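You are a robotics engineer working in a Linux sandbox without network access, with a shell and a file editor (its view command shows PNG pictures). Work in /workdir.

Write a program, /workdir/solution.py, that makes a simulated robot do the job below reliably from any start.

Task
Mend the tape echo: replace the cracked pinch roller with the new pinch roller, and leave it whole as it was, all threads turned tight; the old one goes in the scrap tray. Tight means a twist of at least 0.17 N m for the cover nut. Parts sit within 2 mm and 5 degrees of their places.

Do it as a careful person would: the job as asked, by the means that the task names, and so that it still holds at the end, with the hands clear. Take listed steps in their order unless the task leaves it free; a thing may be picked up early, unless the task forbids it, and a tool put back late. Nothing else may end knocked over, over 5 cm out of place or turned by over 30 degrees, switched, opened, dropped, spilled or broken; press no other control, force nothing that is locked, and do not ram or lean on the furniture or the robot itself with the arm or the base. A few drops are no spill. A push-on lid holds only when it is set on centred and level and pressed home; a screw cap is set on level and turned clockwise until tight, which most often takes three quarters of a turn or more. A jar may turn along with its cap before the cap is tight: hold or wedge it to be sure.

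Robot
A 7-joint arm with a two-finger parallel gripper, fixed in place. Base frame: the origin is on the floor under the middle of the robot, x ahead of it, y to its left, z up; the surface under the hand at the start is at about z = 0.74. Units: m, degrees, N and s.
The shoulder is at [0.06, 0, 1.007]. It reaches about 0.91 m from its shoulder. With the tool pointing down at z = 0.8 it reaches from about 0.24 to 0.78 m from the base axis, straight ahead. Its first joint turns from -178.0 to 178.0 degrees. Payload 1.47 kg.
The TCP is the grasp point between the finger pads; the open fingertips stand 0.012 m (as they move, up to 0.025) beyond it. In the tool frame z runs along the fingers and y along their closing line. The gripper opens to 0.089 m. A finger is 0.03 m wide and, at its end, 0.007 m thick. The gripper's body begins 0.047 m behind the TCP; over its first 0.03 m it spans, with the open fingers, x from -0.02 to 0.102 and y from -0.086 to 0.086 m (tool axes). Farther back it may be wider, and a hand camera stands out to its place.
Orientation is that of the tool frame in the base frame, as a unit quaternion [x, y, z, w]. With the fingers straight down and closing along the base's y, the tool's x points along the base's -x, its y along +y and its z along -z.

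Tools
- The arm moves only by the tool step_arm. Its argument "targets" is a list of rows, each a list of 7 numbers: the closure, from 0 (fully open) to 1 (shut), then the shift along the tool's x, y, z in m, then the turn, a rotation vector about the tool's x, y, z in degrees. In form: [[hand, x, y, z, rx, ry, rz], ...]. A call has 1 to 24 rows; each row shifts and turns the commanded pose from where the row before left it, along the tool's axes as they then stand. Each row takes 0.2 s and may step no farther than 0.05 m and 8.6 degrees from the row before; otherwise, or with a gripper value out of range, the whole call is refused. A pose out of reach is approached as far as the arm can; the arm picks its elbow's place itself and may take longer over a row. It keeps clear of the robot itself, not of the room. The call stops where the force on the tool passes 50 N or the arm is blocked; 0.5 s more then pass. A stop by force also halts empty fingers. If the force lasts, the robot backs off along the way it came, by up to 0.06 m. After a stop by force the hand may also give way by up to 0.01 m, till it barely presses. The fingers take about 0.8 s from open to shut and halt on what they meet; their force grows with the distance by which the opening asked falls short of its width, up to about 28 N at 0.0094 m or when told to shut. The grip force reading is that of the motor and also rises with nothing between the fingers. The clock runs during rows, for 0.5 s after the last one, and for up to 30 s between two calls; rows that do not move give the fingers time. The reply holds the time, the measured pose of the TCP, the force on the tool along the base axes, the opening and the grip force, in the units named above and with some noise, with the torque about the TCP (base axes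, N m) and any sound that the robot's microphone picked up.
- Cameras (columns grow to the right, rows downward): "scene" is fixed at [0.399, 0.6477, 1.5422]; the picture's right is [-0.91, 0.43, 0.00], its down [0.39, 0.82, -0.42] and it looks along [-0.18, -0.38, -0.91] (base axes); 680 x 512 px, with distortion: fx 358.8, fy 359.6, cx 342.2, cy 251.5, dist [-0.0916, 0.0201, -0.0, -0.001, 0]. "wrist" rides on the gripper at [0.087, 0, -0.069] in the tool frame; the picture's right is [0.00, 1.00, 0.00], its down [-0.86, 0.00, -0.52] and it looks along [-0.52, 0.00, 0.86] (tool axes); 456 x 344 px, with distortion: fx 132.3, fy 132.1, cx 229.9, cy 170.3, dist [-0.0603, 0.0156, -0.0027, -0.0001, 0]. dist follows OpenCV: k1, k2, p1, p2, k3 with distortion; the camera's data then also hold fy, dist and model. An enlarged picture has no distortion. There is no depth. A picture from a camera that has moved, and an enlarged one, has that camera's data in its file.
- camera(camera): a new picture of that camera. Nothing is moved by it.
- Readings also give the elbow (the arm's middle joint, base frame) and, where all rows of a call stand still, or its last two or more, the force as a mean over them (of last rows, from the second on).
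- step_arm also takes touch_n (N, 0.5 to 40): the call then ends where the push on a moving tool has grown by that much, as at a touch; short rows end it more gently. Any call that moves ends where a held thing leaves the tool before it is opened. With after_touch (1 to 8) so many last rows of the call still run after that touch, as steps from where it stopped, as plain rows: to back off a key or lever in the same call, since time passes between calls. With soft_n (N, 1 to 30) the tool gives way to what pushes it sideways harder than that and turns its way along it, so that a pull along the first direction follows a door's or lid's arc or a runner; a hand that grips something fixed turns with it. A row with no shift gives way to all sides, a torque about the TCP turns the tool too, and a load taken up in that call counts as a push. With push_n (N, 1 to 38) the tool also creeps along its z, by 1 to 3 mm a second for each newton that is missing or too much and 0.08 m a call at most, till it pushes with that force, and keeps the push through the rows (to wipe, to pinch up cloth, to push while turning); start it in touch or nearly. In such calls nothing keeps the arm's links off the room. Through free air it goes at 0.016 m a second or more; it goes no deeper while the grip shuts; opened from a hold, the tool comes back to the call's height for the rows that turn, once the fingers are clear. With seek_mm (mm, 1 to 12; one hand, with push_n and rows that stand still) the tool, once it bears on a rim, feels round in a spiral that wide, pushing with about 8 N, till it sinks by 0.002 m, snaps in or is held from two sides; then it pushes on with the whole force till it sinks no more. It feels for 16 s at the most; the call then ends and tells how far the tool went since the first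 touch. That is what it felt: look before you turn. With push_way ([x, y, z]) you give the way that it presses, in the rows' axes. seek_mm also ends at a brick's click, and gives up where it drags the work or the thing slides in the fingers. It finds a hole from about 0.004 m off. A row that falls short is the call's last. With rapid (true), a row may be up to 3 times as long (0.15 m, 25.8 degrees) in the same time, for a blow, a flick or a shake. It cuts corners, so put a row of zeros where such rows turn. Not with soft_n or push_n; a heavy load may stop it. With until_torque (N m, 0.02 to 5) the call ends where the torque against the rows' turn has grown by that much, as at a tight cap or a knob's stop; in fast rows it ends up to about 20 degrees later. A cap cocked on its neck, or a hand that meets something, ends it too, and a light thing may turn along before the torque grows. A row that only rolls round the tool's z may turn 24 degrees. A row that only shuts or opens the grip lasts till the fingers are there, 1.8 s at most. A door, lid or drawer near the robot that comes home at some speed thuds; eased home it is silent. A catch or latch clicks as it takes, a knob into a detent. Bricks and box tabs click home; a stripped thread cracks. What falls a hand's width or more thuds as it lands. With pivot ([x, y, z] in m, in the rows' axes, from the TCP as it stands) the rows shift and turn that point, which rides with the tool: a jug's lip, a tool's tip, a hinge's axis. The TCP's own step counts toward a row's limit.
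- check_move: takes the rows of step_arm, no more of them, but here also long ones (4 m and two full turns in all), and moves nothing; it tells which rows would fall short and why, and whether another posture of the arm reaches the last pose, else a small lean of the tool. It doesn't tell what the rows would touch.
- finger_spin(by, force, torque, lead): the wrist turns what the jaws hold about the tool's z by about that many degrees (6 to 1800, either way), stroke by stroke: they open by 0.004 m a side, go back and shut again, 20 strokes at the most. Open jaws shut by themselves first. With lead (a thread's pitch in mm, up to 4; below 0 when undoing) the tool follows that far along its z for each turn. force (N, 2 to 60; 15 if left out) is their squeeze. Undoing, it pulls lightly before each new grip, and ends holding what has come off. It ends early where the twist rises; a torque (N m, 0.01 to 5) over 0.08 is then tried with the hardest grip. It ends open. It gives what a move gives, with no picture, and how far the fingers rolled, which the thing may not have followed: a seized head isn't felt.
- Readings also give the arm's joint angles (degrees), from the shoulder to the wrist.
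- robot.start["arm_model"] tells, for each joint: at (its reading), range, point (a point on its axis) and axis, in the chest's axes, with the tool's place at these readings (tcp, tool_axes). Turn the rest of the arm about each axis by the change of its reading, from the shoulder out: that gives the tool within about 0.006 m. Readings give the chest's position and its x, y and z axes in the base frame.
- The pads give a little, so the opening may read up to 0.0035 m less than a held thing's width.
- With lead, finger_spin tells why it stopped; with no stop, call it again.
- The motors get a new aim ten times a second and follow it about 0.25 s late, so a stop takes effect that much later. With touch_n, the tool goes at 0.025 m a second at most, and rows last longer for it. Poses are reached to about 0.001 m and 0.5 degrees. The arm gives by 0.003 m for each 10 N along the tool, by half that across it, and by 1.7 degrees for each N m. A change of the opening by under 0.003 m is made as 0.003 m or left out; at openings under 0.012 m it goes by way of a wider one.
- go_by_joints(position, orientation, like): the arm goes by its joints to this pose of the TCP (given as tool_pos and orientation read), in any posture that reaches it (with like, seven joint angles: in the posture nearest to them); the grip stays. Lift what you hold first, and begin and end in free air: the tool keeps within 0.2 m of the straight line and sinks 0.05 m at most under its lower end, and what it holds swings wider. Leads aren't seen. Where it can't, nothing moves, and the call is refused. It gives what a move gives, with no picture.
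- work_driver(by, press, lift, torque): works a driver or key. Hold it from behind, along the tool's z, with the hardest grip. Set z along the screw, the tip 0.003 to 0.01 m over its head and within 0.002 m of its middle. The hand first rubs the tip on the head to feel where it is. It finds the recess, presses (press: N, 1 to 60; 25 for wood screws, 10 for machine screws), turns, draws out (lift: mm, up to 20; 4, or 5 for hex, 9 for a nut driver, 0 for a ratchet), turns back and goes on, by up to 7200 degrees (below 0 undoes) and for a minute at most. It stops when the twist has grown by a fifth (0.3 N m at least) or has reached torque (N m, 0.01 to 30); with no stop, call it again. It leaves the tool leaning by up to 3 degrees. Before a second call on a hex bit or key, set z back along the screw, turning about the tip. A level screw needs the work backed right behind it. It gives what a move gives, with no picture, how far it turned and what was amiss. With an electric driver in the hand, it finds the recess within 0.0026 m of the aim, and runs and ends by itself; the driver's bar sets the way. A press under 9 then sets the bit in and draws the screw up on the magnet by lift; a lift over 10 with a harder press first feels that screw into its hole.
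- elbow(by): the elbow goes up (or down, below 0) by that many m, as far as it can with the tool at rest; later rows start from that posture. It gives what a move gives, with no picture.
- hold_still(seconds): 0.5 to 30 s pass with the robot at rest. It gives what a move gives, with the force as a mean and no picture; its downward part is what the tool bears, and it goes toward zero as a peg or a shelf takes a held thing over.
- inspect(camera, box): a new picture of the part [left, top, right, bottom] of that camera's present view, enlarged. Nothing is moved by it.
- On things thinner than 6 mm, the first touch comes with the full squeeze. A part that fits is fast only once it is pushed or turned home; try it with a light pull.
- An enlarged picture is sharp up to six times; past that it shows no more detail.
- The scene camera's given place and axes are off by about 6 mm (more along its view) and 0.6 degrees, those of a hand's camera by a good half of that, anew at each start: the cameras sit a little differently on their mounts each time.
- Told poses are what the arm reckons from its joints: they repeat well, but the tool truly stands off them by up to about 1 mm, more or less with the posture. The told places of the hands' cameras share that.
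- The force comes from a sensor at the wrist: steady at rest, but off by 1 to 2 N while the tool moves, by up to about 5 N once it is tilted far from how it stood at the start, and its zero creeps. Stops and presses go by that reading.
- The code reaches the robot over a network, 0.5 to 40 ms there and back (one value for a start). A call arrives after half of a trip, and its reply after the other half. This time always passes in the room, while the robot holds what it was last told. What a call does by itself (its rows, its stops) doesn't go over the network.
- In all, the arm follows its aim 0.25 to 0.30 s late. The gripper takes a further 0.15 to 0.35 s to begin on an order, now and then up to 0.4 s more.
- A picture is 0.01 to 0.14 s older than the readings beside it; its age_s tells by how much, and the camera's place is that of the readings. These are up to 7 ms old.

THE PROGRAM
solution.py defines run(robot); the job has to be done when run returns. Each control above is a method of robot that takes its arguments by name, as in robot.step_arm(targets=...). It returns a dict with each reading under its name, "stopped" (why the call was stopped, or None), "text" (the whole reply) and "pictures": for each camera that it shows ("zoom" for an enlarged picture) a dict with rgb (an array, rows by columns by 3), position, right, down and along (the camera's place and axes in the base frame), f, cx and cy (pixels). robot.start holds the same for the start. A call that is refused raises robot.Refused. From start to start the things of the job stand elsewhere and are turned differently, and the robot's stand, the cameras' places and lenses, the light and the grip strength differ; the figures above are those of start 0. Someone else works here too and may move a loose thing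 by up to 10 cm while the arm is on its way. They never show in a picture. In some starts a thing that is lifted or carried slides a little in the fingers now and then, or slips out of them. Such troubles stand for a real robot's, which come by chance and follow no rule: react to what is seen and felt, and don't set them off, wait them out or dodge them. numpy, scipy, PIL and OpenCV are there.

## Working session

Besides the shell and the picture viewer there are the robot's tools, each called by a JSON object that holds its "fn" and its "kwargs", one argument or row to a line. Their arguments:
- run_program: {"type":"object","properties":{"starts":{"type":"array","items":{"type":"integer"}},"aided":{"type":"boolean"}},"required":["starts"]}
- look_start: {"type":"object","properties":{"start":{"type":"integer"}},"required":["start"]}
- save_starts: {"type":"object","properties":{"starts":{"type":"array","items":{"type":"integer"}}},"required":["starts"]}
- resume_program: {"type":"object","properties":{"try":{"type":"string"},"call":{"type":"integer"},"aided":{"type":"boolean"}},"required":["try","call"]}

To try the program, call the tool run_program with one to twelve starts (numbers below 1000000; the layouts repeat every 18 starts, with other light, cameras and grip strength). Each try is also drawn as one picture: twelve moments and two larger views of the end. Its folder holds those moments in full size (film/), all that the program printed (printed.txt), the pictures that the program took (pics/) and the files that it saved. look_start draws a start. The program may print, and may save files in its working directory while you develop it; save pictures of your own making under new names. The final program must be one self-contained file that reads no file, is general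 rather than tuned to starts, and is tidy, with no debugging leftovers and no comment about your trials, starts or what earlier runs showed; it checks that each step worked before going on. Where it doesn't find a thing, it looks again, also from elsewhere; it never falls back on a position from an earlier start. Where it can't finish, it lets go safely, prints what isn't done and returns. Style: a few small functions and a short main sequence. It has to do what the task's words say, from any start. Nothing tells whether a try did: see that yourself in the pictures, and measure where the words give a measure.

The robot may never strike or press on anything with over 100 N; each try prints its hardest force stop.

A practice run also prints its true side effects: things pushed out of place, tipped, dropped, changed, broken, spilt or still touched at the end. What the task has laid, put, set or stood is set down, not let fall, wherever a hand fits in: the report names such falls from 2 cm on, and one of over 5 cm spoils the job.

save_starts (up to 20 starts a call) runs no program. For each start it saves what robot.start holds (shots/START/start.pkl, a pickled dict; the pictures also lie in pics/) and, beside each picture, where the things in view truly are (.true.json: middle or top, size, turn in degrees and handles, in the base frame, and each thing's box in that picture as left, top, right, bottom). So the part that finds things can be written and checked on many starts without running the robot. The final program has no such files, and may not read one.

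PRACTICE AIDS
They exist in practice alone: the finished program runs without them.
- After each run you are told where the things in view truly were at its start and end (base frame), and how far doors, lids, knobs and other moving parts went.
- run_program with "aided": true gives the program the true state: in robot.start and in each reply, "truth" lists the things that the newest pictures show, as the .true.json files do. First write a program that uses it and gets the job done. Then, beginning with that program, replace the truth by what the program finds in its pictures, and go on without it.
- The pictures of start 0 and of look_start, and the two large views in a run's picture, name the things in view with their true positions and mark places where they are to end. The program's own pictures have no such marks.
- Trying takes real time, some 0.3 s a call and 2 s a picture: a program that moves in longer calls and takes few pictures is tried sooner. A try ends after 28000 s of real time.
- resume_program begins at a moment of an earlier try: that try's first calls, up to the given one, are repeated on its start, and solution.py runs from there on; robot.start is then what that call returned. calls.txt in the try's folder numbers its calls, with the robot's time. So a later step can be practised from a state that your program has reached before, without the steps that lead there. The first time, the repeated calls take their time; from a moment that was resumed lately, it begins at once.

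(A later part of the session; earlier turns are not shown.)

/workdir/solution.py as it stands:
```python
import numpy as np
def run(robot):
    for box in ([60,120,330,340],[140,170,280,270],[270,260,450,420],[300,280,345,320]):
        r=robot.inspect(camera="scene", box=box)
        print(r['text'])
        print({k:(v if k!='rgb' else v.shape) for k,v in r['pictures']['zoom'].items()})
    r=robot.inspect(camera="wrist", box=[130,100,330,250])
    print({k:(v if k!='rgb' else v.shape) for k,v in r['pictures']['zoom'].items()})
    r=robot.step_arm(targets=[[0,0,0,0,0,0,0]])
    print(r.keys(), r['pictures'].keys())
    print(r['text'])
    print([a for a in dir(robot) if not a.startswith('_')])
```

```bash
cd /workdir; ls -R runs/002_start4; cat runs/002_start4/calls.txt; python3 -c "
import cv2, numpy as np, glob
f=sorted(glob.glob('runs/002_start4/pics/*zoom*.png')); print(f)
ims=[cv2.imread(x) for x in f[:4]]
cv2.imwrite('dev/a.png',np.vstack([np.hstack(ims[:2]),np.hstack(ims[2:])]))"
```

```text
runs/002_start4:
calls.txt
film
film.png
pics
printed.txt
solution.py

runs/002_start4/film:
00_0s.png
01_0s.png
02_0s.png
03_0s.png
04_0s.png
05_0s.png
06_1s.png
07_1s.png
08_1s.png
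09_1s.png
10_1s.png
11_1s.png

runs/002_start4/pics:
000_scene.json
000_scene.png
000_wrist.json
000_wrist.png
001_zoom.json
001_zoom.png
002_zoom.json
002_zoom.png
003_zoom.json
003_zoom.png
004_zoom.json
004_zoom.png
005_zoom.json
005_zoom.png
1 0.0 s inspect
2 0.1 s inspect
3 0.1 s inspect
4 0.1 s inspect
5 0.2 s inspect
6 0.9 s step_arm
['runs/002_start4/pics/001_zoom.png', 'runs/002_start4/pics/002_zoom.png', 'runs/002_start4/pics/003_zoom.png', 'runs/002_start4/pics/004_zoom.png', 'runs/002_start4/pics/005_zoom.png']
```

View /workdir/dev/a.png

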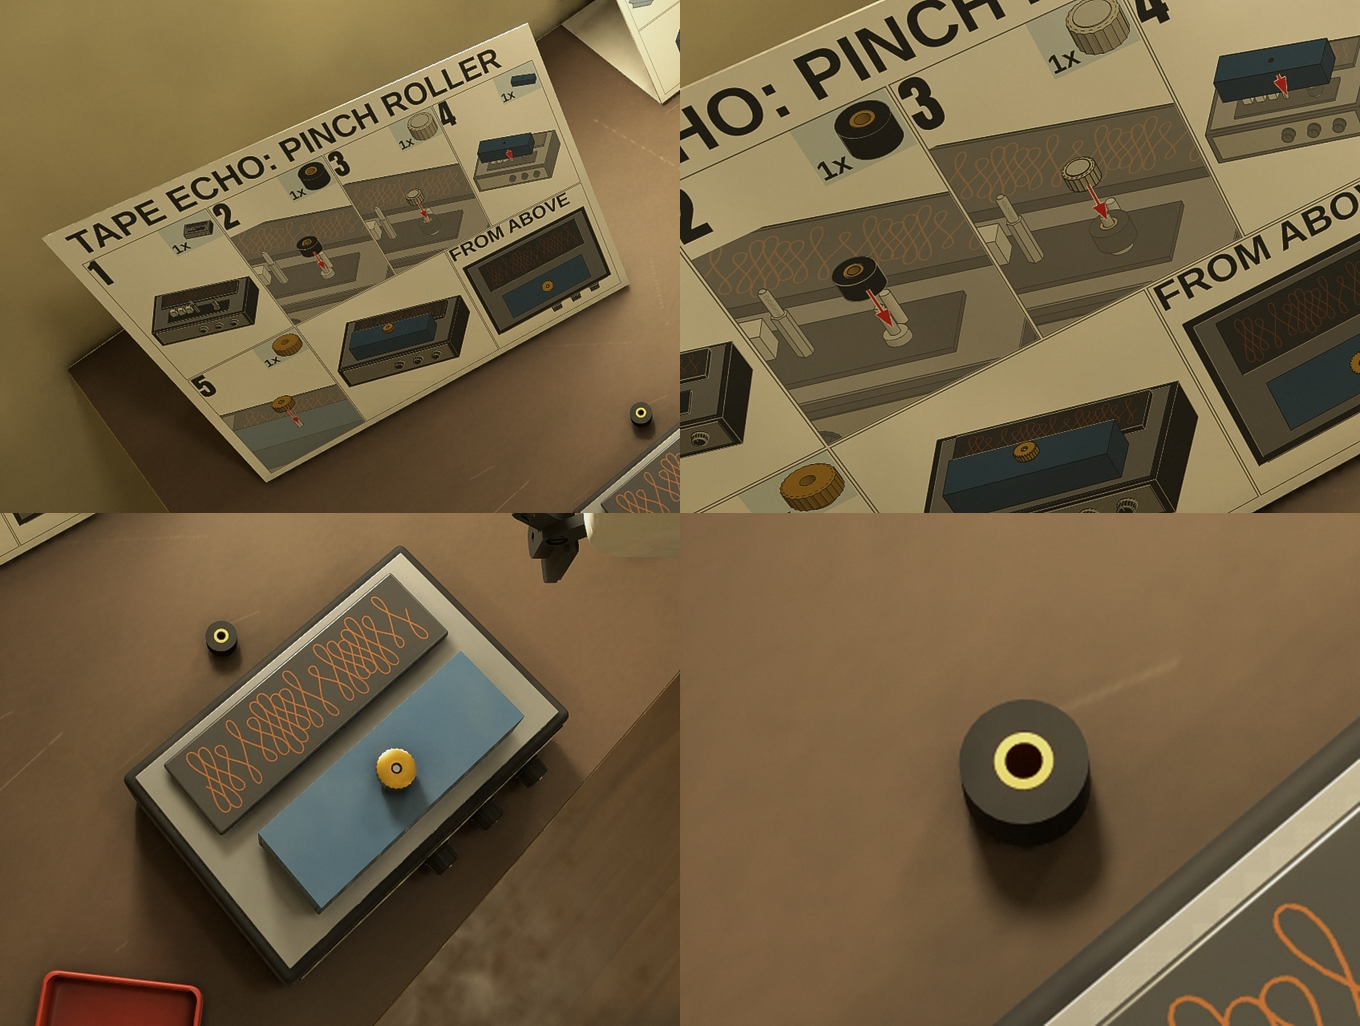

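```bash
cd /workdir; cat > dev/lib0.py <<'E'
import numpy as np, cv2, pickle
from scipy.spatial.transform import Rotation as Rot
np.set_printoptions(precision=4, suppress=True, linewidth=160)
def down(yaw):
    c,s=np.cos(np.radians(yaw)),np.sin(np.radians(yaw))
    return np.array([[c,s,0],[s,-c,0],[0,0,-1.]])
class Arm:
    def __init__(s,robot):
        s.robot=robot; s.r=robot.start; s.grip=0. if s.r['gripper_width']>0.085 else 1.; s.log=[]
    def call(s,name,**k):
        r=getattr(s.robot,name)(**k)
        if 'tool_pos' in r: s.r=r
        return r
    @property
    def p(s): return np.array(s.r['tool_pos'])
    @property
    def R(s): return Rot.from_quat(s.r['orientation']).as_matrix()
    def rows(s,p,R,step=0.045,turn=8.):
        p0,R0=s.p,s.R
        rv=Rot.from_matrix(R0.T@R).as_rotvec()
        n=int(max(1,np.ceil(np.linalg.norm(p-p0)/step),np.ceil(np.degrees(np.linalg.norm(rv))/turn)))
        out=[]
        for i in range(n):
            Ri=R0@Rot.from_rotvec(rv*i/n).as_matrix()
            out.append([s.grip,*(Ri.T@(p-p0)/n),*np.degrees(rv/n)])
        return [[float(x) for x in r] for r in out]
    def move(s,p,R=None,step=0.045,**k):
        p=np.array(p,float); R=s.R if R is None else R
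        rows=s.rows(p,R,step)
        for i in range(0,len(rows),24):
            r=s.call('step_arm',targets=rows[i:i+24],**k)
            if r['stopped']: break
        s.show('move %s'%p)
        return r
    def hand(s,g,n=1):
        s.grip=g
        r=s.call('step_arm',targets=[[g,0,0,0,0,0,0]]*n); s.show('hand %.2f'%g); return r
    def show(s,tag):
        r=s.r
        print(tag,'| t',r['clock'],'p',r['tool_pos'],'yaw %.1f'%np.degrees(np.arctan2(s.R[1,0],s.R[0,0])),'F',r['force'],'M',r['moment'],'w',r['gripper_width'],'gf',r['grip_force'],'j',r['joint angles'],'STOP' if r['stopped'] else '',r['stopped'] or '')
    def look(s,box=None,cam='wrist'):
        r=s.call('camera',camera=cam) if box is None else s.call('inspect',camera=cam,box=[int(b) for b in box])
        return r
def truth(r,name):
    for t in r['truth']:
        if t['name']==name and 'centre' in t: return t
E
cat > dev/mk.sh <<'E'
#!/bin/bash
cat /workdir/dev/lib0.py "$1" > /workdir/solution.py
E
chmod +x dev/mk.sh
cat > dev/e1.py <<'E'
def run(robot):
    a=Arm(robot)
    print(robot.start['truth'])
    nut=np.array(truth(robot.start,'cover nut')['centre']); yaw=truth(robot.start,'head cover')['yaw']
    R=down(yaw+180)
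    a.move([0.33,0.52,1.0],R)
    a.move([0.33,0.56,0.85],R)
    for g in (0,0.25,0.5,0.65,0.75,0.85,1.0):
        a.hand(g)
        a.move([0.36,0.62,0.775],R)
        r=a.move([0.36,0.62,0.745],R,step=0.002,touch_n=2)
        print(r['text'])
        r=a.call('hold_still',seconds=0.5); print(r['tool_pos'],r.get('mean force'),r['force'])
        a.move([0.36,0.62,0.78],R)
    a.look()
    a.look([130,100,330,250])
    a.look(cam='scene')
    a.hand(0)
    a.move([0.36,0.62,0.95],R)
    a.move([nut[0],nut[1],0.92],R)
    r=a.look(); print(r.keys()); print(r.get('truth'))
    a.look([130,100,330,250])
    a.look(cam='scene')
E
dev/mk.sh dev/e1.py
```

```text
(no output)
```

{"fn": "run_program", "kwargs": {
  "starts": [0],
  "aided": true
}}

```text
start 0: the program ran to its end; ended at 56 s after 46 calls; force stops 0; side effects: none; picture: runs/003_start0/film.png
truly, at the start (base frame, m): tape echo middle [0.463, 0.444, 0.8], turned -78.0 degrees; new pinch roller middle [0.248, 0.506, 0.747], turned -134.0 degrees; head cover middle [0.428, 0.437, 0.827], turned -78.0 degrees; cover nut middle [0.428, 0.437, 0.855], turned -78.0 degrees; scrap tray top [0.251, 0.636, 0.744], turned 86.0 degrees; tape echo time knob middle [0.375, 0.425, 0.778], turned to 135.0 degrees (shut 0.0, open 270.0); tape echo repeat knob middle [0.384, 0.384, 0.778], turned to 135.0 degrees (shut 0.0, open 270.0); tape echo mix knob middle [0.393, 0.343, 0.778], turned to 135.0 degrees (shut 0.0, open 270.0); scrap tray middle [0.251, 0.636, 0.753], turned 86.0 degrees
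truly, at the end (base frame, m): tape echo middle [0.463, 0.444, 0.8], turned -78.0 degrees; new pinch roller middle [0.248, 0.506, 0.747], turned -134.0 degrees; head cover middle [0.428, 0.437, 0.827], turned -78.0 degrees; cover nut middle [0.428, 0.437, 0.855], turned -78.0 degrees; scrap tray top [0.251, 0.636, 0.744], turned 86.0 degrees; tape echo time knob middle [0.375, 0.425, 0.778], turned to 135.0 degrees (shut 0.0, open 270.0); tape echo repeat knob middle [0.384, 0.384, 0.778], turned to 135.0 degrees (shut 0.0, open 270.0); tape echo mix knob middle [0.393, 0.343, 0.778], turned to 135.0 degrees (shut 0.0, open 270.0); scrap tray middle [0.251, 0.636, 0.753], turned 86.0 degrees; memory stick pack middle [0.626, 0.251, 0.748], turned 39.0 degrees; badge tin middle [0.555, 0.18, 0.749], turned -33.0 degrees; cased cassette middle [0.727, 0.333, 0.775], turned 45.0 degrees; tape echo leaflet middle [0.687, 0.671, 0.873], turned -30.0 degrees; blue card box left side middle [0.696, 0.2, 0.741], turned to 0.0 degrees (shut 90.0, open 0.0); blue card box left front ear middle [0.624, 0.128, 0.741], turned to -0.0 degrees (shut 90.0, open 0.0); blue card box left back ear middle [0.766, 0.269, 0.741], turned to 0.0 degrees (shut 90.0, open 0.0)
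truly, parts that move: tape echo time knob turns from 0 (shut) to 270 (open) degrees: 135 at the start, 135 to 135 on the way, 135 at the end; tape echo repeat knob turns from 0 (shut) to 270 (open) degrees: 135 at the start, 135 to 135 on the way, 135 at the end; tape echo mix knob turns from 0 (shut) to 270 (open) degrees: 135 at the start, 135 to 135 on the way, 135 at the end; blue card box left side turns from 90 (shut) to 0 (open) degrees: 0 at the start, 0 to 0 on the way, 0 at the end; blue card box left front ear turns from 90 (shut) to 0 (open) degrees: -0 at the start, -0 to -0 on the way, -0 at the end; blue card box left back ear turns from 90 (shut) to 0 (open) degrees: 0 at the start, 0 to 0 on the way, 0 at the end
.248, 0.506, 0.747], 'size': [0.023, 0.023, 0.014], 'yaw': -134.0, 'tilt': 0, 'foot_top_z': [0.74, 0.754]}, {'name': 'head cover', 'centre': [0.428, 0.437, 0.827], 'size': [0.17, 0.056, 0.042], 'yaw': -78.0, 'tilt': 0, 'foot_top_z': [0.806, 0.848]}, {'name': 'cover nut', 'centre': [0.428, 0.437, 0.855], 'size': [0.024, 0.024, 0.014], 'yaw': -78.0, 'tilt': 0, 'foot_top_z': [0.848, 0.862]}, {'name': 'scrap tray', 'top': [0.251, 0.636, 0.744], 'size': [0.092, 0.076], 'yaw': 86.0}, {'name': 'tape echo time knob', 'centre': [0.375, 0.425, 0.778], 'handles': [[0.374, 0.425, 0.778]], 'moves': 'turns', 'axis': [0.98, 0.21, 0.0], 'pivot': [0.382, 0.427, 0.778], 'now': 135.0, 'shut_open': [0.0, 270.0]}, {'name': 'tape echo repeat knob', 'centre': [0.384, 0.384, 0.778], 'handles': [[0.383, 0.384, 0.778]], 'moves': 'turns', 'axis': [0.98, 0.21, 0.0], 'pivot': [0.391, 0.386, 0.778], 'now': 135.0, 'shut_open': [0.0, 270.0]}, {'name': 'tape echo mix knob', 'centre': [0.393, 0.343, 0.778], 'handles': [[0.392, 0.343, 0.778]], 'moves': 'turns', 'axis': [0.98, 0.21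, 0.0], 'pivot': [0.399, 0.345, 0.778], 'now': 135.0, 'shut_open': [0.0, 270.0]}, {'name': 'scrap tray', 'centre': [0.251, 0.636, 0.753], 'size': [0.1, 0.085, 0.026], 'yaw': 86.0, 'tilt': 0, 'foot_top_z': [0.74, 0.766]}, {'name': 'memory stick pack', 'centre': [0.626, 0.251, 0.748], 'size': [0.078, 0.034, 0.017], 'yaw': 39.0, 'tilt': 0, 'foot_top_z': [0.74, 0.757]}, {'name': 'badge tin', 'centre': [0.555, 0.18, 0.749], 'size': [0.051, 0.051, 0.018], 'yaw': -33.0, 'tilt': 0, 'foot_top_z': [0.74, 0.758]}, {'name': 'cased cassette', 'centre': [0.727, 0.333, 0.775], 'size': [0.109, 0.07, 0.017], 'yaw': 45.0, 'tilt': 90, 'foot_top_z': [0.74, 0.81]}, {'name': 'tape echo leaflet', 'centre': [0.687, 0.671, 0.873], 'size': [0.42, 0.193, 0.265], 'yaw': -30.0, 'tilt': 0, 'foot_top_z': [0.74, 1.005]}, {'name': 'blue card box left side', 'centre': [0.696, 0.2, 0.741], 'moves': 'turns', 'axis': [0.71, 0.71, 0.0], 'pivot': [0.712, 0.184, 0.741], 'now': 0.0, 'shut_open': [90.0, 0.0]}, {'name': 'blue card box left front ear', 'centre': [0.624, 0.128, 0.741], 'handles': [[0.615, 0.105, 0.741]], 'moves': 'turns', 'axis': [-0.71, 0.71, 0.0], 'pivot': [0.644, 0.148, 0.741], 'now': -0.0, 'shut_open': [90.0, 0.0]}, {'name': 'blue card box left back ear', 'centre': [0.766, 0.269, 0.741], 'handles': [[0.786, 0.276, 0.741]], 'moves': 'turns', 'axis': [0.71, -0.71, 0.0], 'pivot': [0.747, 0.252, 0.741], 'now': 0.0, 'shut_open': [90.0, 0.0]}]
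```

```bash
cd /workdir; cut -c1-260 runs/003_start0/printed.txt | grep -v -E "^(orientation|chest|elbow|joint|moment|grip|clock|tool_pos|force)" ; ls runs/003_start0/pics
cat > dev/mont.py <<'E'
import sys, cv2, numpy as np
def mont(files,out,cols=3,w=None):
    ims=[cv2.imread(f) if isinstance(f,str) else f for f in files]
    if w: ims=[cv2.resize(i,(w,int(i.shape[0]*w/i.shape[1])),interpolation=cv2.INTER_AREA if w<i.shape[1] else cv2.INTER_CUBIC) for i in ims]
    H=max(i.shape[0] for i in ims); W=max(i.shape[1] for i in ims)
    rows=-(-len(ims)//cols)
    o=np.zeros((rows*H,cols*W,3),np.uint8)
    for k,i in enumerate(ims):
        o[k//cols*H:k//cols*H+i.shape[0],k%cols*W:k%cols*W+i.shape[1]]=i
        if isinstance(files[k],str): cv2.putText(o,files[k].split('/')[-1][:-4],(k%cols*W+3,k//cols*H+12),0,0.4,(0,255,0),1)
    cv2.imwrite(out,o)
if __name__=='__main__':
    mont(sys.argv[3:],'/workdir/dev/a.png',int(sys.argv[1]),int(sys.argv[2]) or None)
E
python3 dev/mont.py 3 560 $(ls runs/003_start0/pics/*.png | tail -6)
```

```text
[{'name': 'tape echo', 'centre': [0.463, 0.444, 0.8], 'size': [0.25, 0.165, 0.121], 'yaw': -78.0, 'tilt': 0, 'foot_top_z': [0.74, 0.861]}, {'name': 'new pinch roller', 'centre': [0.248, 0.506, 0.747], 'size': [0.023, 0.023, 0.014], 'yaw': -134.0, 'tilt': 0, 'f
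move [0.33 0.52 1.  ] | t 2.6 p [0.3297, 0.5202, 1.0002] yaw 101.8 F [0.1, 0.0, 0.2] M [0.0, 0.01, 0.0] w 0.0888 gf 0.0 j [67.8, 22.5, -6.7, 82.1, 2.9, 75.9, -40.9]  
move [0.33 0.56 0.85] | t 4.1 p [0.331, 0.5602, 0.8492] yaw 102.2 F [0.3, -0.6, 0.1] M [0.08, 0.05, 0.01] w 0.0888 gf 0.2 j [69.6, 36.3, -7.1, 86.1, 5.1, 57.9, -41.0]  
hand 0.00 | t 4.8 p [0.3311, 0.5604, 0.8498] yaw 102.2 F [0.4, -0.2, 0.2] M [0.02, 0.07, 0.01] w 0.0888 gf 0.1 j [69.6, 36.2, -7.1, 86.2, 5.1, 57.8, -41.1]  
move [0.36  0.62  0.775] | t 6.8 p [0.3602, 0.6203, 0.7765] yaw 102.2 F [0.4, -0.2, 0.4] M [0.02, 0.08, 0.0] w 0.0888 gf 0.1 j [67.5, 57.4, -5.6, 61.7, 5.0, 60.8, -40.2]  
move [0.36  0.62  0.745] | t 10.1 p [0.36, 0.6209, 0.7524] yaw 102.0 F [0.2, 0.1, 0.4] M [0.01, 0.06, 0.01] w 0.0888 gf 0.1 j [67.1, 60.1, -5.1, 60.8, 5.1, 59.3, -40.1] STOP stopped in row 14: the force on the tool changed by as much as was asked; the commande
stopped in row 14: the force on the tool changed by as much as was asked; the commanded pose now lies on the row's line, as far along as the tool got
[0.3599, 0.6208, 0.7525] [0.23, -0.08, 0.24] [0.3, -0.2, 0.0]
move [0.36 0.62 0.78] | t 12.7 p [0.3595, 0.6192, 0.7775] yaw 102.0 F [0.0, 0.1, 0.5] M [0.0, 0.01, 0.0] w 0.0888 gf 0.1 j [67.1, 57.3, -5.0, 61.7, 4.7, 61.2, -39.9]  
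hand 0.25 | t 14.8 p [0.3596, 0.6189, 0.7782] yaw 102.0 F [0.3, -0.2, 0.1] M [0.02, 0.06, 0.0] w 0.0667 gf 0.1 j [66.8, 57.2, -4.8, 61.7, 5.0, 61.3, -40.2]  
move [0.36  0.62  0.775] | t 15.6 p [0.3599, 0.6202, 0.7754] yaw 102.0 F [0.0, -0.1, 0.3] M [0.01, 0.0, 0.0] w 0.0667 gf 0.0 j [67.1, 57.7, -5.0, 61.2, 4.7, 61.3, -39.9]  
move [0.36  0.62  0.745] | t 18.2 p [0.36, 0.6203, 0.7592] yaw 102.0 F [-0.5, 0.0, 1.0] M [-0.05, -0.01, 0.02] w 0.0672 gf 0.2 j [66.9, 59.3, -4.7, 61.0, 4.6, 59.9, -39.9] STOP stopped in row 11: the force on the tool changed by as much as was asked; the comma
stopped in row 11: the force on the tool changed by as much as was asked; the commanded pose now lies on the row's line, as far along as the tool got
[0.3601, 0.6204, 0.7593] [-0.48, 0.05, 0.56] [-0.6, 0.1, 0.4]
move [0.36 0.62 0.78] | t 20.2 p [0.36, 0.6198, 0.7806] yaw 102.0 F [0.0, 0.1, 0.6] M [-0.01, 0.0, 0.0] w 0.0667 gf 0.1 j [66.9, 56.7, -4.6, 62.2, 4.4, 60.8, -39.8]  
hand 0.50 | t 21.5 p [0.3599, 0.6195, 0.7801] yaw 102.0 F [0.0, 0.0, 0.4] M [-0.02, 0.02, 0.0] w 0.044 gf 0.0 j [66.9, 56.7, -4.6, 62.3, 4.4, 60.8, -39.8]  
move [0.36  0.62  0.775] | t 22.3 p [0.3603, 0.62, 0.7755] yaw 102.0 F [0.0, 0.1, 0.0] M [-0.01, 0.02, 0.0] w 0.044 gf 0.0 j [66.8, 57.8, -4.6, 61.1, 4.3, 61.4, -39.7]  
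move [0.36  0.62  0.745] | t 24.4 p [0.3601, 0.6202, 0.7634] yaw 102.0 F [0.0, 0.0, 0.4] M [0.01, 0.03, 0.01] w 0.044 gf 0.4 j [66.7, 59.0, -4.4, 60.9, 4.2, 60.4, -39.7] STOP stopped in row 8: the force on the tool changed by as much as was asked; the commande
stopped in row 8: the force on the tool changed by as much as was asked; the commanded pose now lies on the row's line, as far along as the tool got
[0.3601, 0.6202, 0.7634] [-0.09, -0.24, 0.28] [-0.2, -0.1, 0.2]
move [0.36 0.62 0.78] | t 26.2 p [0.3599, 0.6192, 0.779] yaw 102.0 F [0.8, -0.3, 0.1] M [0.04, 0.13, 0.0] w 0.044 gf 0.0 j [66.6, 57.4, -4.3, 61.1, 4.0, 61.8, -39.6]  
hand 0.65 | t 27.6 p [0.36, 0.6202, 0.7798] yaw 102.0 F [0.2, 0.0, -0.2] M [0.0, 0.03, 0.0] w 0.0308 gf 0.1 j [66.7, 56.8, -4.3, 62.1, 4.1, 60.9, -39.7]  
move [0.36  0.62  0.775] | t 28.3 p [0.3597, 0.6198, 0.7756] yaw 102.0 F [-0.1, -0.2, 0.2] M [0.04, 0.01, 0.0] w 0.0308 gf 0.1 j [66.3, 57.7, -4.0, 61.1, 4.3, 61.5, -39.9]  
move [0.36  0.62  0.745] | t 30.3 p [0.3597, 0.62, 0.7644] yaw 102.0 F [-0.1, 0.2, 0.0] M [0.0, -0.02, 0.0] w 0.0308 gf 0.0 j [66.6, 58.8, -4.1, 61.0, 3.9, 60.5, -39.5] STOP stopped in row 7: the force on the tool changed by as much as was asked; the commanded
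stopped in row 7: the force on the tool changed by as much as was asked; the commanded pose now lies on the row's line, as far along as the tool got
[0.3597, 0.6199, 0.7644] [-0.28, 0.12, 0.17] [-0.3, -0.1, -0.1]
move [0.36 0.62 0.78] | t 32.3 p [0.3599, 0.6197, 0.78] yaw 102.0 F [-0.1, 0.1, 0.2] M [-0.02, -0.01, 0.0] w 0.0308 gf 0.0 j [66.5, 57.4, -4.0, 60.9, 3.8, 62.0, -39.5]  
hand 0.75 | t 33.4 p [0.3599, 0.6198, 0.78] yaw 102.0 F [0.3, 0.0, 0.2] M [-0.02, 0.05, 0.0] w 0.0219 gf 0.2 j [66.5, 57.4, -4.0, 60.9, 3.8, 62.0, -39.5]  
move [0.36  0.62  0.775] | t 34.3 p [0.3598, 0.6201, 0.7755] yaw 102.0 F [0.0, -0.4, 0.1] M [0.06, 0.02, 0.01] w 0.0219 gf 0.1 j [66.5, 57.3, -4.0, 62.0, 3.8, 60.5, -39.5]  
move [0.36  0.62  0.745] | t 36.4 p [0.3602, 0.6205, 0.7649] yaw 102.0 F [0.5, 0.3, 0.4] M [-0.07, 0.1, 0.01] w 0.0219 gf 0.0 j [66.4, 58.4, -3.8, 61.7, 3.7, 59.7, -39.5] STOP stopped in row 7: the force on the tool changed by as much as was asked; the command
stopped in row 7: the force on the tool changed by as much as was asked; the commanded pose now lies on the row's line, as far along as the tool got
[0.3601, 0.6205, 0.7649] [0.29, 0.28, 0.25] [0.3, 0.2, 0.3]
move [0.36 0.62 0.78] | t 38.3 p [0.3605, 0.6198, 0.7806] yaw 101.8 F [0.1, 0.3, 0.2] M [-0.04, 0.02, 0.0] w 0.0219 gf 0.0 j [66.2, 57.1, -3.7, 61.4, 3.7, 61.6, -39.4]  
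hand 0.85 | t 39.4 p [0.3605, 0.6197, 0.7807] yaw 101.8 F [-0.1, 0.0, 0.0] M [-0.01, -0.02, 0.0] w 0.0127 gf 0.0 j [66.1, 57.1, -3.7, 61.3, 3.7, 61.7, -39.3]  
move [0.36  0.62  0.775] | t 40.2 p [0.3596, 0.6203, 0.7744] yaw 101.8 F [0.0, 0.6, 0.3] M [-0.08, 0.0, 0.0] w 0.0127 gf 0.1 j [66.2, 57.7, -3.6, 61.3, 3.7, 61.1, -39.3]  
move [0.36  0.62  0.745] | t 42.1 p [0.3596, 0.62, 0.765] yaw 102.3 F [0.3, 0.1, 0.3] M [-0.02, 0.06, 0.01] w 0.0127 gf 0.0 j [66.3, 58.6, -3.6, 61.3, 3.3, 60.3, -39.4] STOP stopped in row 7: the force on the tool changed by as much as was asked; the commanded
stopped in row 7: the force on the tool changed by as much as was asked; the commanded pose now lies on the row's line, as far along as the tool got
[0.3598, 0.62, 0.7651] [0.25, 0.08, 0.45] [0.4, -0.1, 0.4]
move [0.36 0.62 0.78] | t 44.0 p [0.3606, 0.6201, 0.7803] yaw 101.8 F [0.2, 0.2, 0.0] M [-0.02, 0.05, 0.02] w 0.0127 gf 0.1 j [66.0, 56.8, -3.4, 62.0, 3.5, 60.9, -39.3]  
hand 1.00 | t 45.1 p [0.3603, 0.6196, 0.779] yaw 101.8 F [-0.1, 0.6, 0.1] M [-0.09, 0.0, 0.01] w 0.0 gf 22.3 j [66.0, 56.9, -3.4, 62.0, 3.5, 60.8, -39.3]  
move [0.36  0.62  0.775] | t 45.9 p [0.3592, 0.6202, 0.7762] yaw 102.2 F [0.0, 0.3, -0.1] M [-0.06, 0.0, 0.0] w 0.0 gf 22.7 j [66.3, 57.8, -3.5, 60.9, 3.1, 61.6, -39.3]  
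move [0.36  0.62  0.745] | t 48.1 p [0.3598, 0.6205, 0.764] yaw 102.2 F [-0.1, -0.3, 0.7] M [0.0, 0.04, 0.01] w 0.0 gf 22.6 j [66.1, 58.9, -3.3, 60.9, 3.0, 60.5, -39.3] STOP stopped in row 8: the force on the tool changed by as much as was asked; the commanded
stopped in row 8: the force on the tool changed by as much as was asked; the commanded pose now lies on the row's line, as far along as the tool got
[0.3598, 0.6206, 0.764] [-0.01, -0.14, 0.34] [0.1, -0.1, 0.2]
move [0.36 0.62 0.78] | t 49.8 p [0.3598, 0.6194, 0.7793] yaw 101.8 F [0.0, 0.3, 0.2] M [-0.04, 0.0, 0.01] w 0.0 gf 21.9 j [65.8, 57.4, -3.1, 61.0, 3.2, 61.9, -39.1]  
hand 0.00 | t 51.7 p [0.3601, 0.6193, 0.7799] yaw 101.8 F [0.1, 0.1, 0.5] M [-0.02, 0.01, 0.0] w 0.0888 gf 0.0 j [65.8, 57.0, -3.0, 61.7, 3.2, 61.3, -39.1]  
move [0.36 0.62 0.95] | t 53.9 p [0.3597, 0.6202, 0.949] yaw 102.3 F [-0.1, 0.5, 0.4] M [-0.07, -0.01, 0.02] w 0.0888 gf 0.1 j [64.8, 52.5, -1.8, 41.7, 1.7, 85.5, -38.7]  
move [0.428 0.437 0.92 ] | t 56.2 p [0.428, 0.4373, 0.9224] yaw 101.9 F [0.2, 0.4, 0.2] M [-0.06, 0.05, 0.0] w 0.0888 gf 0.1 j [55.2, 21.6, -6.1, 96.2, 2.3, 62.2, -53.5]  
dict_keys(['stopped', 'text', 'taken', 'truth', 'pictures'])
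[{'name': 'tape echo', 'centre': [0.463, 0.444, 0.8], 'size': [0.25, 0.165, 0.121], 'yaw': -78.0, 'tilt': 0, 'foot_top_z': [0.74, 0.861]}, {'name': 'new pinch roller', 'centre': [0.248, 0.506, 0.747], 'size': [0.023, 0.023, 0.014], 'yaw': -134.0, 'tilt': 0, 'f
000_scene.json
000_scene.png
000_wrist.json
000_wrist.png
046_wrist.json
046_wrist.png
047_zoom.json
047_zoom.png
048_scene.json
048_scene.png
053_wrist.json
053_wrist.png
054_zoom.json
054_zoom.png
055_scene.json
055_scene.png
```

View /workdir/dev/a.png

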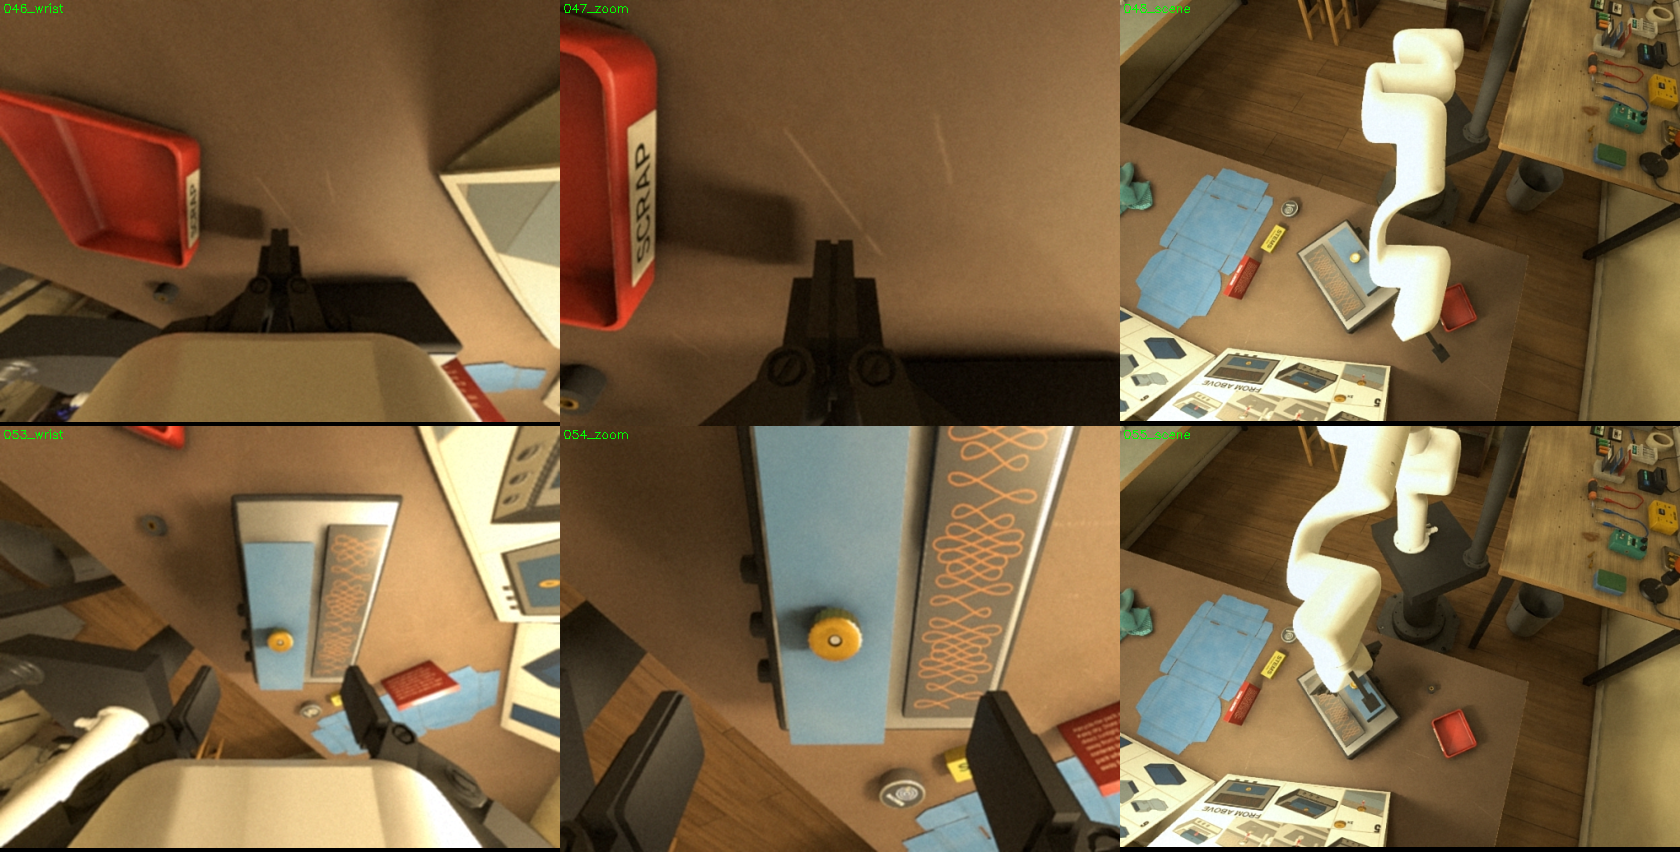

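```bash
cd /workdir; cat > dev/e2.py <<'E'
def brief(r): print('   >>',' / '.join(l for l in r['text'].split('\n') if not l.startswith(('chest','elbow','orient','truth','joint angles'))))
def run(robot):
    a=Arm(robot)
    nut=np.array(truth(robot.start,'cover nut')['centre']); yaw=truth(robot.start,'head cover')['yaw']
    R=down(yaw+180)
    a.move([nut[0],nut[1],1.0],R)
    a.hand(0.55)
    a.move([nut[0],nut[1],0.90],R)
    a.look([190,130,270,210])
    a.move([nut[0],nut[1],0.876],R)
    a.move([nut[0],nut[1],0.876],R)
    a.look([190,130,270,210])
    for i in range(8):
        r=a.call('finger_spin',by=-360,lead=-1.0,torque=0.6); brief(r); a.show('spin')
        r=a.look([190,130,270,210]); print(truth(r,'cover nut'))
        if a.r['gripper_width']<0.025: break
E
dev/mk.sh dev/e2.py
```

```text
(no output)
```

{"fn": "run_program", "kwargs": {
  "starts": [0],
  "aided": true
}}

```text
start 0: the program ran to its end; ended at 235 s after 21 calls; force stops 0; side effects: echo nut is still touched; picture: runs/004_start0/film.png
truly, at the start (base frame, m): tape echo middle [0.463, 0.444, 0.8], turned -78.0 degrees; new pinch roller middle [0.248, 0.506, 0.747], turned -134.0 degrees; head cover middle [0.428, 0.437, 0.827], turned -78.0 degrees; cover nut middle [0.428, 0.437, 0.855], turned -78.0 degrees; scrap tray top [0.251, 0.636, 0.744], turned 86.0 degrees; tape echo time knob middle [0.375, 0.425, 0.778], turned to 135.0 degrees (shut 0.0, open 270.0); tape echo repeat knob middle [0.384, 0.384, 0.778], turned to 135.0 degrees (shut 0.0, open 270.0); tape echo mix knob middle [0.393, 0.343, 0.778], turned to 135.0 degrees (shut 0.0, open 270.0); scrap tray middle [0.251, 0.636, 0.753], turned 86.0 degrees
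truly, at the end (base frame, m): tape echo middle [0.463, 0.444, 0.8], turned -78.0 degrees; new pinch roller middle [0.248, 0.506, 0.747], turned -134.0 degrees; head cover middle [0.428, 0.437, 0.827], turned -78.0 degrees; cover nut middle [0.428, 0.436, 0.867], turned 52.0 degrees; scrap tray top [0.251, 0.636, 0.744], turned 86.0 degrees; tape echo time knob middle [0.375, 0.425, 0.778], turned to 135.0 degrees (shut 0.0, open 270.0); tape echo repeat knob middle [0.384, 0.384, 0.778], turned to 135.0 degrees (shut 0.0, open 270.0); tape echo mix knob middle [0.393, 0.343, 0.778], turned to 135.0 degrees (shut 0.0, open 270.0); scrap tray middle [0.251, 0.636, 0.753], turned 86.0 degrees; memory stick pack middle [0.626, 0.251, 0.748], turned 39.0 degrees; badge tin middle [0.555, 0.18, 0.749], turned -33.0 degrees; cased cassette middle [0.727, 0.333, 0.775], turned 45.0 degrees; tape echo leaflet middle [0.687, 0.671, 0.873], turned -30.0 degrees; blue card box left side middle [0.696, 0.2, 0.741], turned to 0.0 degrees (shut 90.0, open 0.0); blue card box left front ear middle [0.624, 0.128, 0.741], turned to -0.0 degrees (shut 90.0, open 0.0); blue card box left back ear middle [0.766, 0.269, 0.741], turned to 0.0 degrees (shut 90.0, open 0.0)
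truly, parts that move: tape echo time knob turns from 0 (shut) to 270 (open) degrees: 135 at the start, 135 to 135 on the way, 135 at the end; tape echo repeat knob turns from 0 (shut) to 270 (open) degrees: 135 at the start, 135 to 135 on the way, 135 at the end; tape echo mix knob turns from 0 (shut) to 270 (open) degrees: 135 at the start, 135 to 135 on the way, 135 at the end; blue card box left side turns from 90 (shut) to 0 (open) degrees: 0 at the start, 0 to 0 on the way, 0 at the end; blue card box left front ear turns from 90 (shut) to 0 (open) degrees: -0 at the start, -0 to -0 on the way, -0 at the end; blue card box left back ear turns from 90 (shut) to 0 (open) degrees: 0 at the start, 0 to 0 on the way, 0 at the end
e: 0.0 / fingers rolled: -360.0 / strokes: 4
spin | t 115.5 p [0.4283, 0.4368, 0.8788] yaw 102.5 F [0.2, 0.0, -0.1] M [-0.01, 0.05, 0.0] w 0.0359 gf 0.0 j [32.5, 26.3, 20.3, 98.3, -10.0, 58.2, -46.2]  
{'name': 'cover nut', 'centre': [0.428, 0.437, 0.858], 'size': [0.024, 0.024, 0.014], 'yaw': -78.0, 'tilt': 0, 'foot_top_z': [0.851, 0.865]}
   >> clock: 152.2 / tool_pos: [0.4284, 0.437, 0.8802] / force: [0.7, 0.0, -0.1] / mean force: [0.59, -0.13, 0.0] / moment: [0.0, 0.1, 0.01] / gripper_width: 0.0359 / grip_force: 0.0 / fingers rolled: -360.0 / strokes: 4
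spin | t 152.2 p [0.4284, 0.437, 0.8802] yaw 102.8 F [0.7, 0.0, -0.1] M [0.0, 0.1, 0.01] w 0.0359 gf 0.0 j [29.9, 26.8, 23.4, 97.9, -11.3, 58.8, -45.7]  
{'name': 'cover nut', 'centre': [0.428, 0.437, 0.859], 'size': [0.024, 0.024, 0.014], 'yaw': -78.0, 'tilt': 0, 'foot_top_z': [0.852, 0.866]}
   >> clock: 189.1 / tool_pos: [0.4284, 0.4369, 0.8816] / force: [0.2, 0.4, -0.1] / mean force: [0.23, 0.43, 0.02] / moment: [-0.06, 0.04, 0.0] / gripper_width: 0.0359 / grip_force: 0.0 / fingers rolled: -360.0 / strokes: 4
spin | t 189.1 p [0.4284, 0.4369, 0.8816] yaw 103.2 F [0.2, 0.4, -0.1] M [-0.06, 0.04, 0.0] w 0.0359 gf 0.0 j [28.6, 27.2, 25.0, 97.4, -12.1, 59.6, -45.6]  
{'name': 'cover nut', 'centre': [0.428, 0.437, 0.86], 'size': [0.024, 0.024, 0.014], 'yaw': -78.0, 'tilt': 0, 'foot_top_z': [0.853, 0.867]}
   >> clock: 226.3 / tool_pos: [0.4284, 0.4368, 0.8836] / force: [0.1, 0.2, -0.4] / mean force: [-0.09, 0.26, -0.18] / moment: [-0.04, 0.02, 0.01] / gripper_width: 0.0359 / grip_force: 0.1 / fingers rolled: -360.0 / strokes: 4
spin | t 226.3 p [0.4284, 0.4368, 0.8836] yaw 103.8 F [0.1, 0.2, -0.4] M [-0.04, 0.02, 0.01] w 0.0359 gf 0.1 j [27.7, 27.5, 26.0, 96.9, -12.3, 60.4, -46.1]  
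{'name': 'cover nut', 'centre': [0.428, 0.437, 0.861], 'size': [0.024, 0.024, 0.014], 'yaw': -78.0, 'tilt': 0, 'foot_top_z': [0.854, 0.868]}
   >> clock: 234.5 / tool_pos: [0.4287, 0.4369, 0.8892] / force: [0.1, 0.3, -0.8] / moment: [-0.07, 0.02, 0.0] / gripper_width: 0.024 / grip_force: 28.2 / fingers rolled: -130.0 / strokes: 2 / stopped: it has come off its thread and is still held
spin | t 234.5 p [0.4287, 0.4369, 0.8892] yaw -126.3 F [0.1, 0.3, -0.8] M [-0.07, 0.02, 0.0] w 0.024 gf 28.2 j [10.1, 34.3, 49.2, 95.6, -27.0, 64.9, -166.8] STOP it has come off its thread and is still held
{'name': 'cover nut', 'centre': [0.428, 0.436, 0.867], 'size': [0.024, 0.024, 0.014], 'yaw': 52.0, 'tilt': 3, 'foot_top_z': [0.859, 0.875]}
```

```bash
cd /workdir; cut -c1-330 runs/004_start0/printed.txt | head -14; cat runs/004_start0/calls.txt; python3 dev/mont.py 3 0 $(ls runs/004_start0/pics/*zoom.png )
```

```text
move [0.428 0.437 1.   ] | t 2.6 p [0.428, 0.4367, 0.9995] yaw 101.9 F [-0.1, -0.2, 0.1] M [0.01, -0.01, 0.0] w 0.0888 gf 0.0 j [59.1, 19.3, -11.3, 87.1, 4.0, 74.1, -54.6]  
hand 0.55 | t 4.1 p [0.4276, 0.4366, 1.0003] yaw 101.9 F [-0.1, -0.1, 0.0] M [0.01, 0.01, -0.01] w 0.04 gf 0.2 j [59.1, 19.1, -11.2, 87.2, 3.9, 74.0, -54.5]  
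move [0.428 0.437 0.9  ] | t 5.3 p [0.4284, 0.4375, 0.9004] yaw 101.8 F [0.4, -0.2, 0.1] M [0.03, 0.06, 0.01] w 0.04 gf 0.1 j [61.0, 23.4, -13.0, 98.0, 6.1, 59.3, -56.0]  
move [0.428 0.437 0.876] | t 6.1 p [0.4284, 0.4362, 0.8757] yaw 102.3 F [0.1, -0.3, 0.6] M [0.04, 0.02, 0.0] w 0.04 gf 0.3 j [60.8, 24.8, -12.5, 100.1, 5.9, 55.6, -56.3]  
move [0.428 0.437 0.876] | t 6.8 p [0.4278, 0.4377, 0.8754] yaw 101.8 F [0.0, -0.1, 0.3] M [0.01, 0.01, 0.0] w 0.04 gf 0.1 j [60.6, 25.0, -12.4, 99.8, 6.5, 55.9, -56.1]  
   >> clock: 42.8 / tool_pos: [0.4283, 0.4361, 0.8763] / force: [0.0, 0.2, 0.2] / mean force: [-0.05, 0.12, 0.04] / moment: [-0.03, 0.0, 0.0] / gripper_width: 0.0359 / grip_force: 0.1 / fingers rolled: -360.0 / strokes: 4
spin | t 42.8 p [0.4283, 0.4361, 0.8763] yaw 102.0 F [0.0, 0.2, 0.2] M [-0.03, 0.0, 0.0] w 0.0359 gf 0.1 j [45.1, 24.9, 5.4, 99.1, -2.4, 56.8, -50.7]  
{'name': 'cover nut', 'centre': [0.428, 0.437, 0.856], 'size': [0.024, 0.024, 0.014], 'yaw': -78.0, 'tilt': 0, 'foot_top_z': [0.849, 0.863]}
   >> clock: 79.2 / tool_pos: [0.4284, 0.4361, 0.8776] / force: [0.0, 0.3, 0.2] / mean force: [0.0, 0.24, 0.25] / moment: [-0.04, 0.01, 0.0] / gripper_width: 0.0359 / grip_force: 0.1 / fingers rolled: -360.0 / strokes: 4
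spin | t 79.2 p [0.4284, 0.4361, 0.8776] yaw 102.5 F [0.0, 0.3, 0.2] M [-0.04, 0.01, 0.0] w 0.0359 gf 0.1 j [36.8, 25.6, 15.1, 98.7, -7.2, 57.6, -48.0]  
{'name': 'cover nut', 'centre': [0.428, 0.437, 0.857], 'size': [0.024, 0.024, 0.014], 'yaw': -77.0, 'tilt': 0, 'foot_top_z': [0.85, 0.864]}
   >> clock: 115.5 / tool_pos: [0.4283, 0.4368, 0.8788] / force: [0.2, 0.0, -0.1] / mean force: [0.05, 0.03, 0.05] / moment: [-0.01, 0.05, 0.0] / gripper_width: 0.0359 / grip_force: 0.0 / fingers rolled: -360.0 / strokes: 4
spin | t 115.5 p [0.4283, 0.4368, 0.8788] yaw 102.5 F [0.2, 0.0, -0.1] M [-0.01, 0.05, 0.0] w 0.0359 gf 0.0 j [32.5, 26.3, 20.3, 98.3, -10.0, 58.2, -46.2]  
{'name': 'cover nut', 'centre': [0.428, 0.437, 0.858], 'size': [0.024, 0.024, 0.014], 'yaw': -78.0, 'tilt': 0, 'foot_top_z': [0.851, 0.865]}
1 2.6 s step_arm
2 4.1 s step_arm
3 5.3 s step_arm
4 5.3 s inspect
5 6.1 s step_arm
6 6.8 s step_arm
7 6.9 s inspect
8 42.8 s finger_spin
9 42.8 s inspect
10 79.2 s finger_spin
11 79.2 s inspect
12 115.5 s finger_spin
13 115.5 s inspect
14 152.2 s finger_spin
15 152.2 s inspect
16 189.1 s finger_spin
17 189.1 s inspect
18 226.3 s finger_spin
19 226.3 s inspect
20 234.5 s finger_spin
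21 234.5 s inspect
```

View /workdir/dev/a.png

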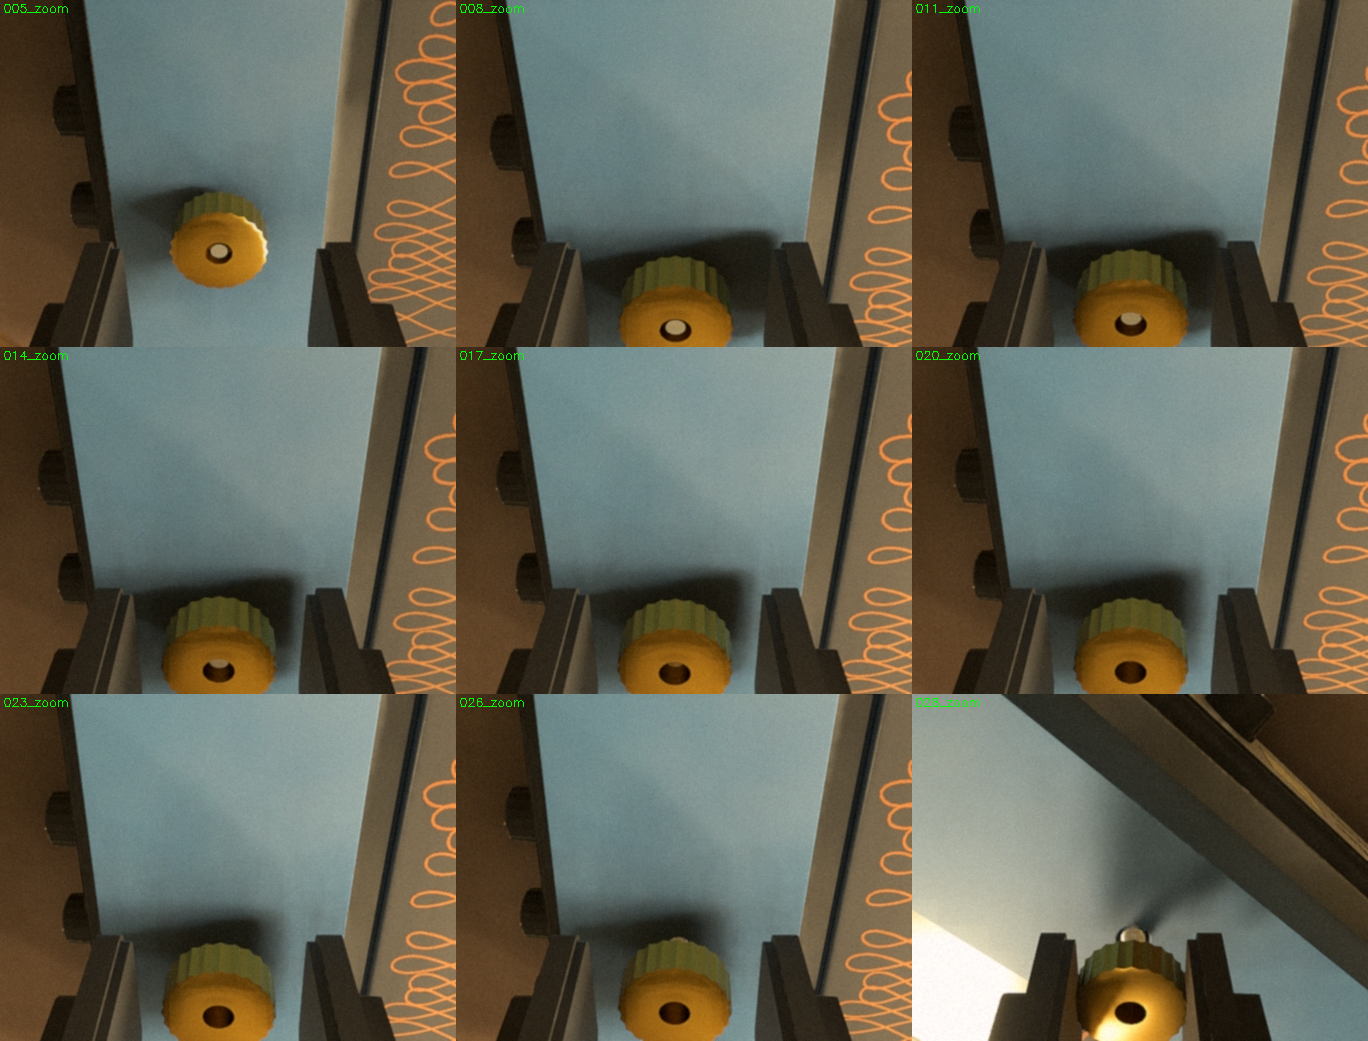

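```bash
cd /workdir; cat >> dev/lib0.py <<'E'
def brief(r): print('   >>',' / '.join(l for l in r['text'].split('\n') if not l.startswith(('chest','elbow','orient','truth','joint angles'))))
def tr(r,*names):
    for t in r['truth']:
        if (not names and not any(k in t['name'] for k in ('knob','blue','badge','memory','cased','leaflet'))) or t['name'] in names: print('    T',t)
E
cat > dev/e3.py <<'E'
def run(robot):
    a=Arm(robot); a.r=robot.start if 'tool_pos' in robot.start else a.call('hold_still',seconds=0.5); a.grip=1.
    nut=np.array([0.428,0.437]); R=down(102)
    a.move(a.p+[0,0,0.04])
    a.move(a.p,down(160)); a.move(a.p,R)
    a.look([190,140,270,220])
    spot=[0.30,0.40]
    a.move([*spot,0.92],R); a.move([*spot,0.78],R)
    a.move([*spot,0.755],R,step=0.002,touch_n=2)
    a.hand(0.55)
    r=a.look([190,140,270,220]); tr(r,'cover nut')
    a.move([*spot,0.93],R)
    a.hand(0.1)
    a.move([*nut,0.92],R)
    r=a.look([190,140,270,220])
    a.move([*nut,0.85],R)
    a.hand(1.0)
    r=a.look([130,100,330,250])
    a.move([*nut,0.87],R,step=0.005)
    a.move([*nut,0.93],R,step=0.02)
    r=a.look([130,100,330,250]); tr(r)
    r=a.look(cam='scene'); tr(r)
    R2=down(135)
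    spot=[0.365,0.615]
    a.move([*spot,0.93],R2)
    a.move([*spot,0.795],R2)
    a.move([*spot,0.775],R2,step=0.002,touch_n=3)
    a.hand(0.1)
    a.move([*spot,0.95],R2)
    a.move([*nut,0.92],R)
    r=a.look([130,100,330,250]); tr(r)
    r=a.look(cam='scene'); tr(r)
    a.move([nut[0]+0.012,nut[1]-0.06,0.88],R)
    r=a.look([130,100,330,250]); tr(r)
E
dev/mk.sh dev/e3.py; sed -i "s/s.grip=0. if s.r\['gripper_width'\]>0.085 else 1./s.grip=0. if s.r.get('gripper_width',0)>0.085 else 1./" dev/lib0.py; dev/mk.sh dev/e3.py
```

```text
(no output)
```

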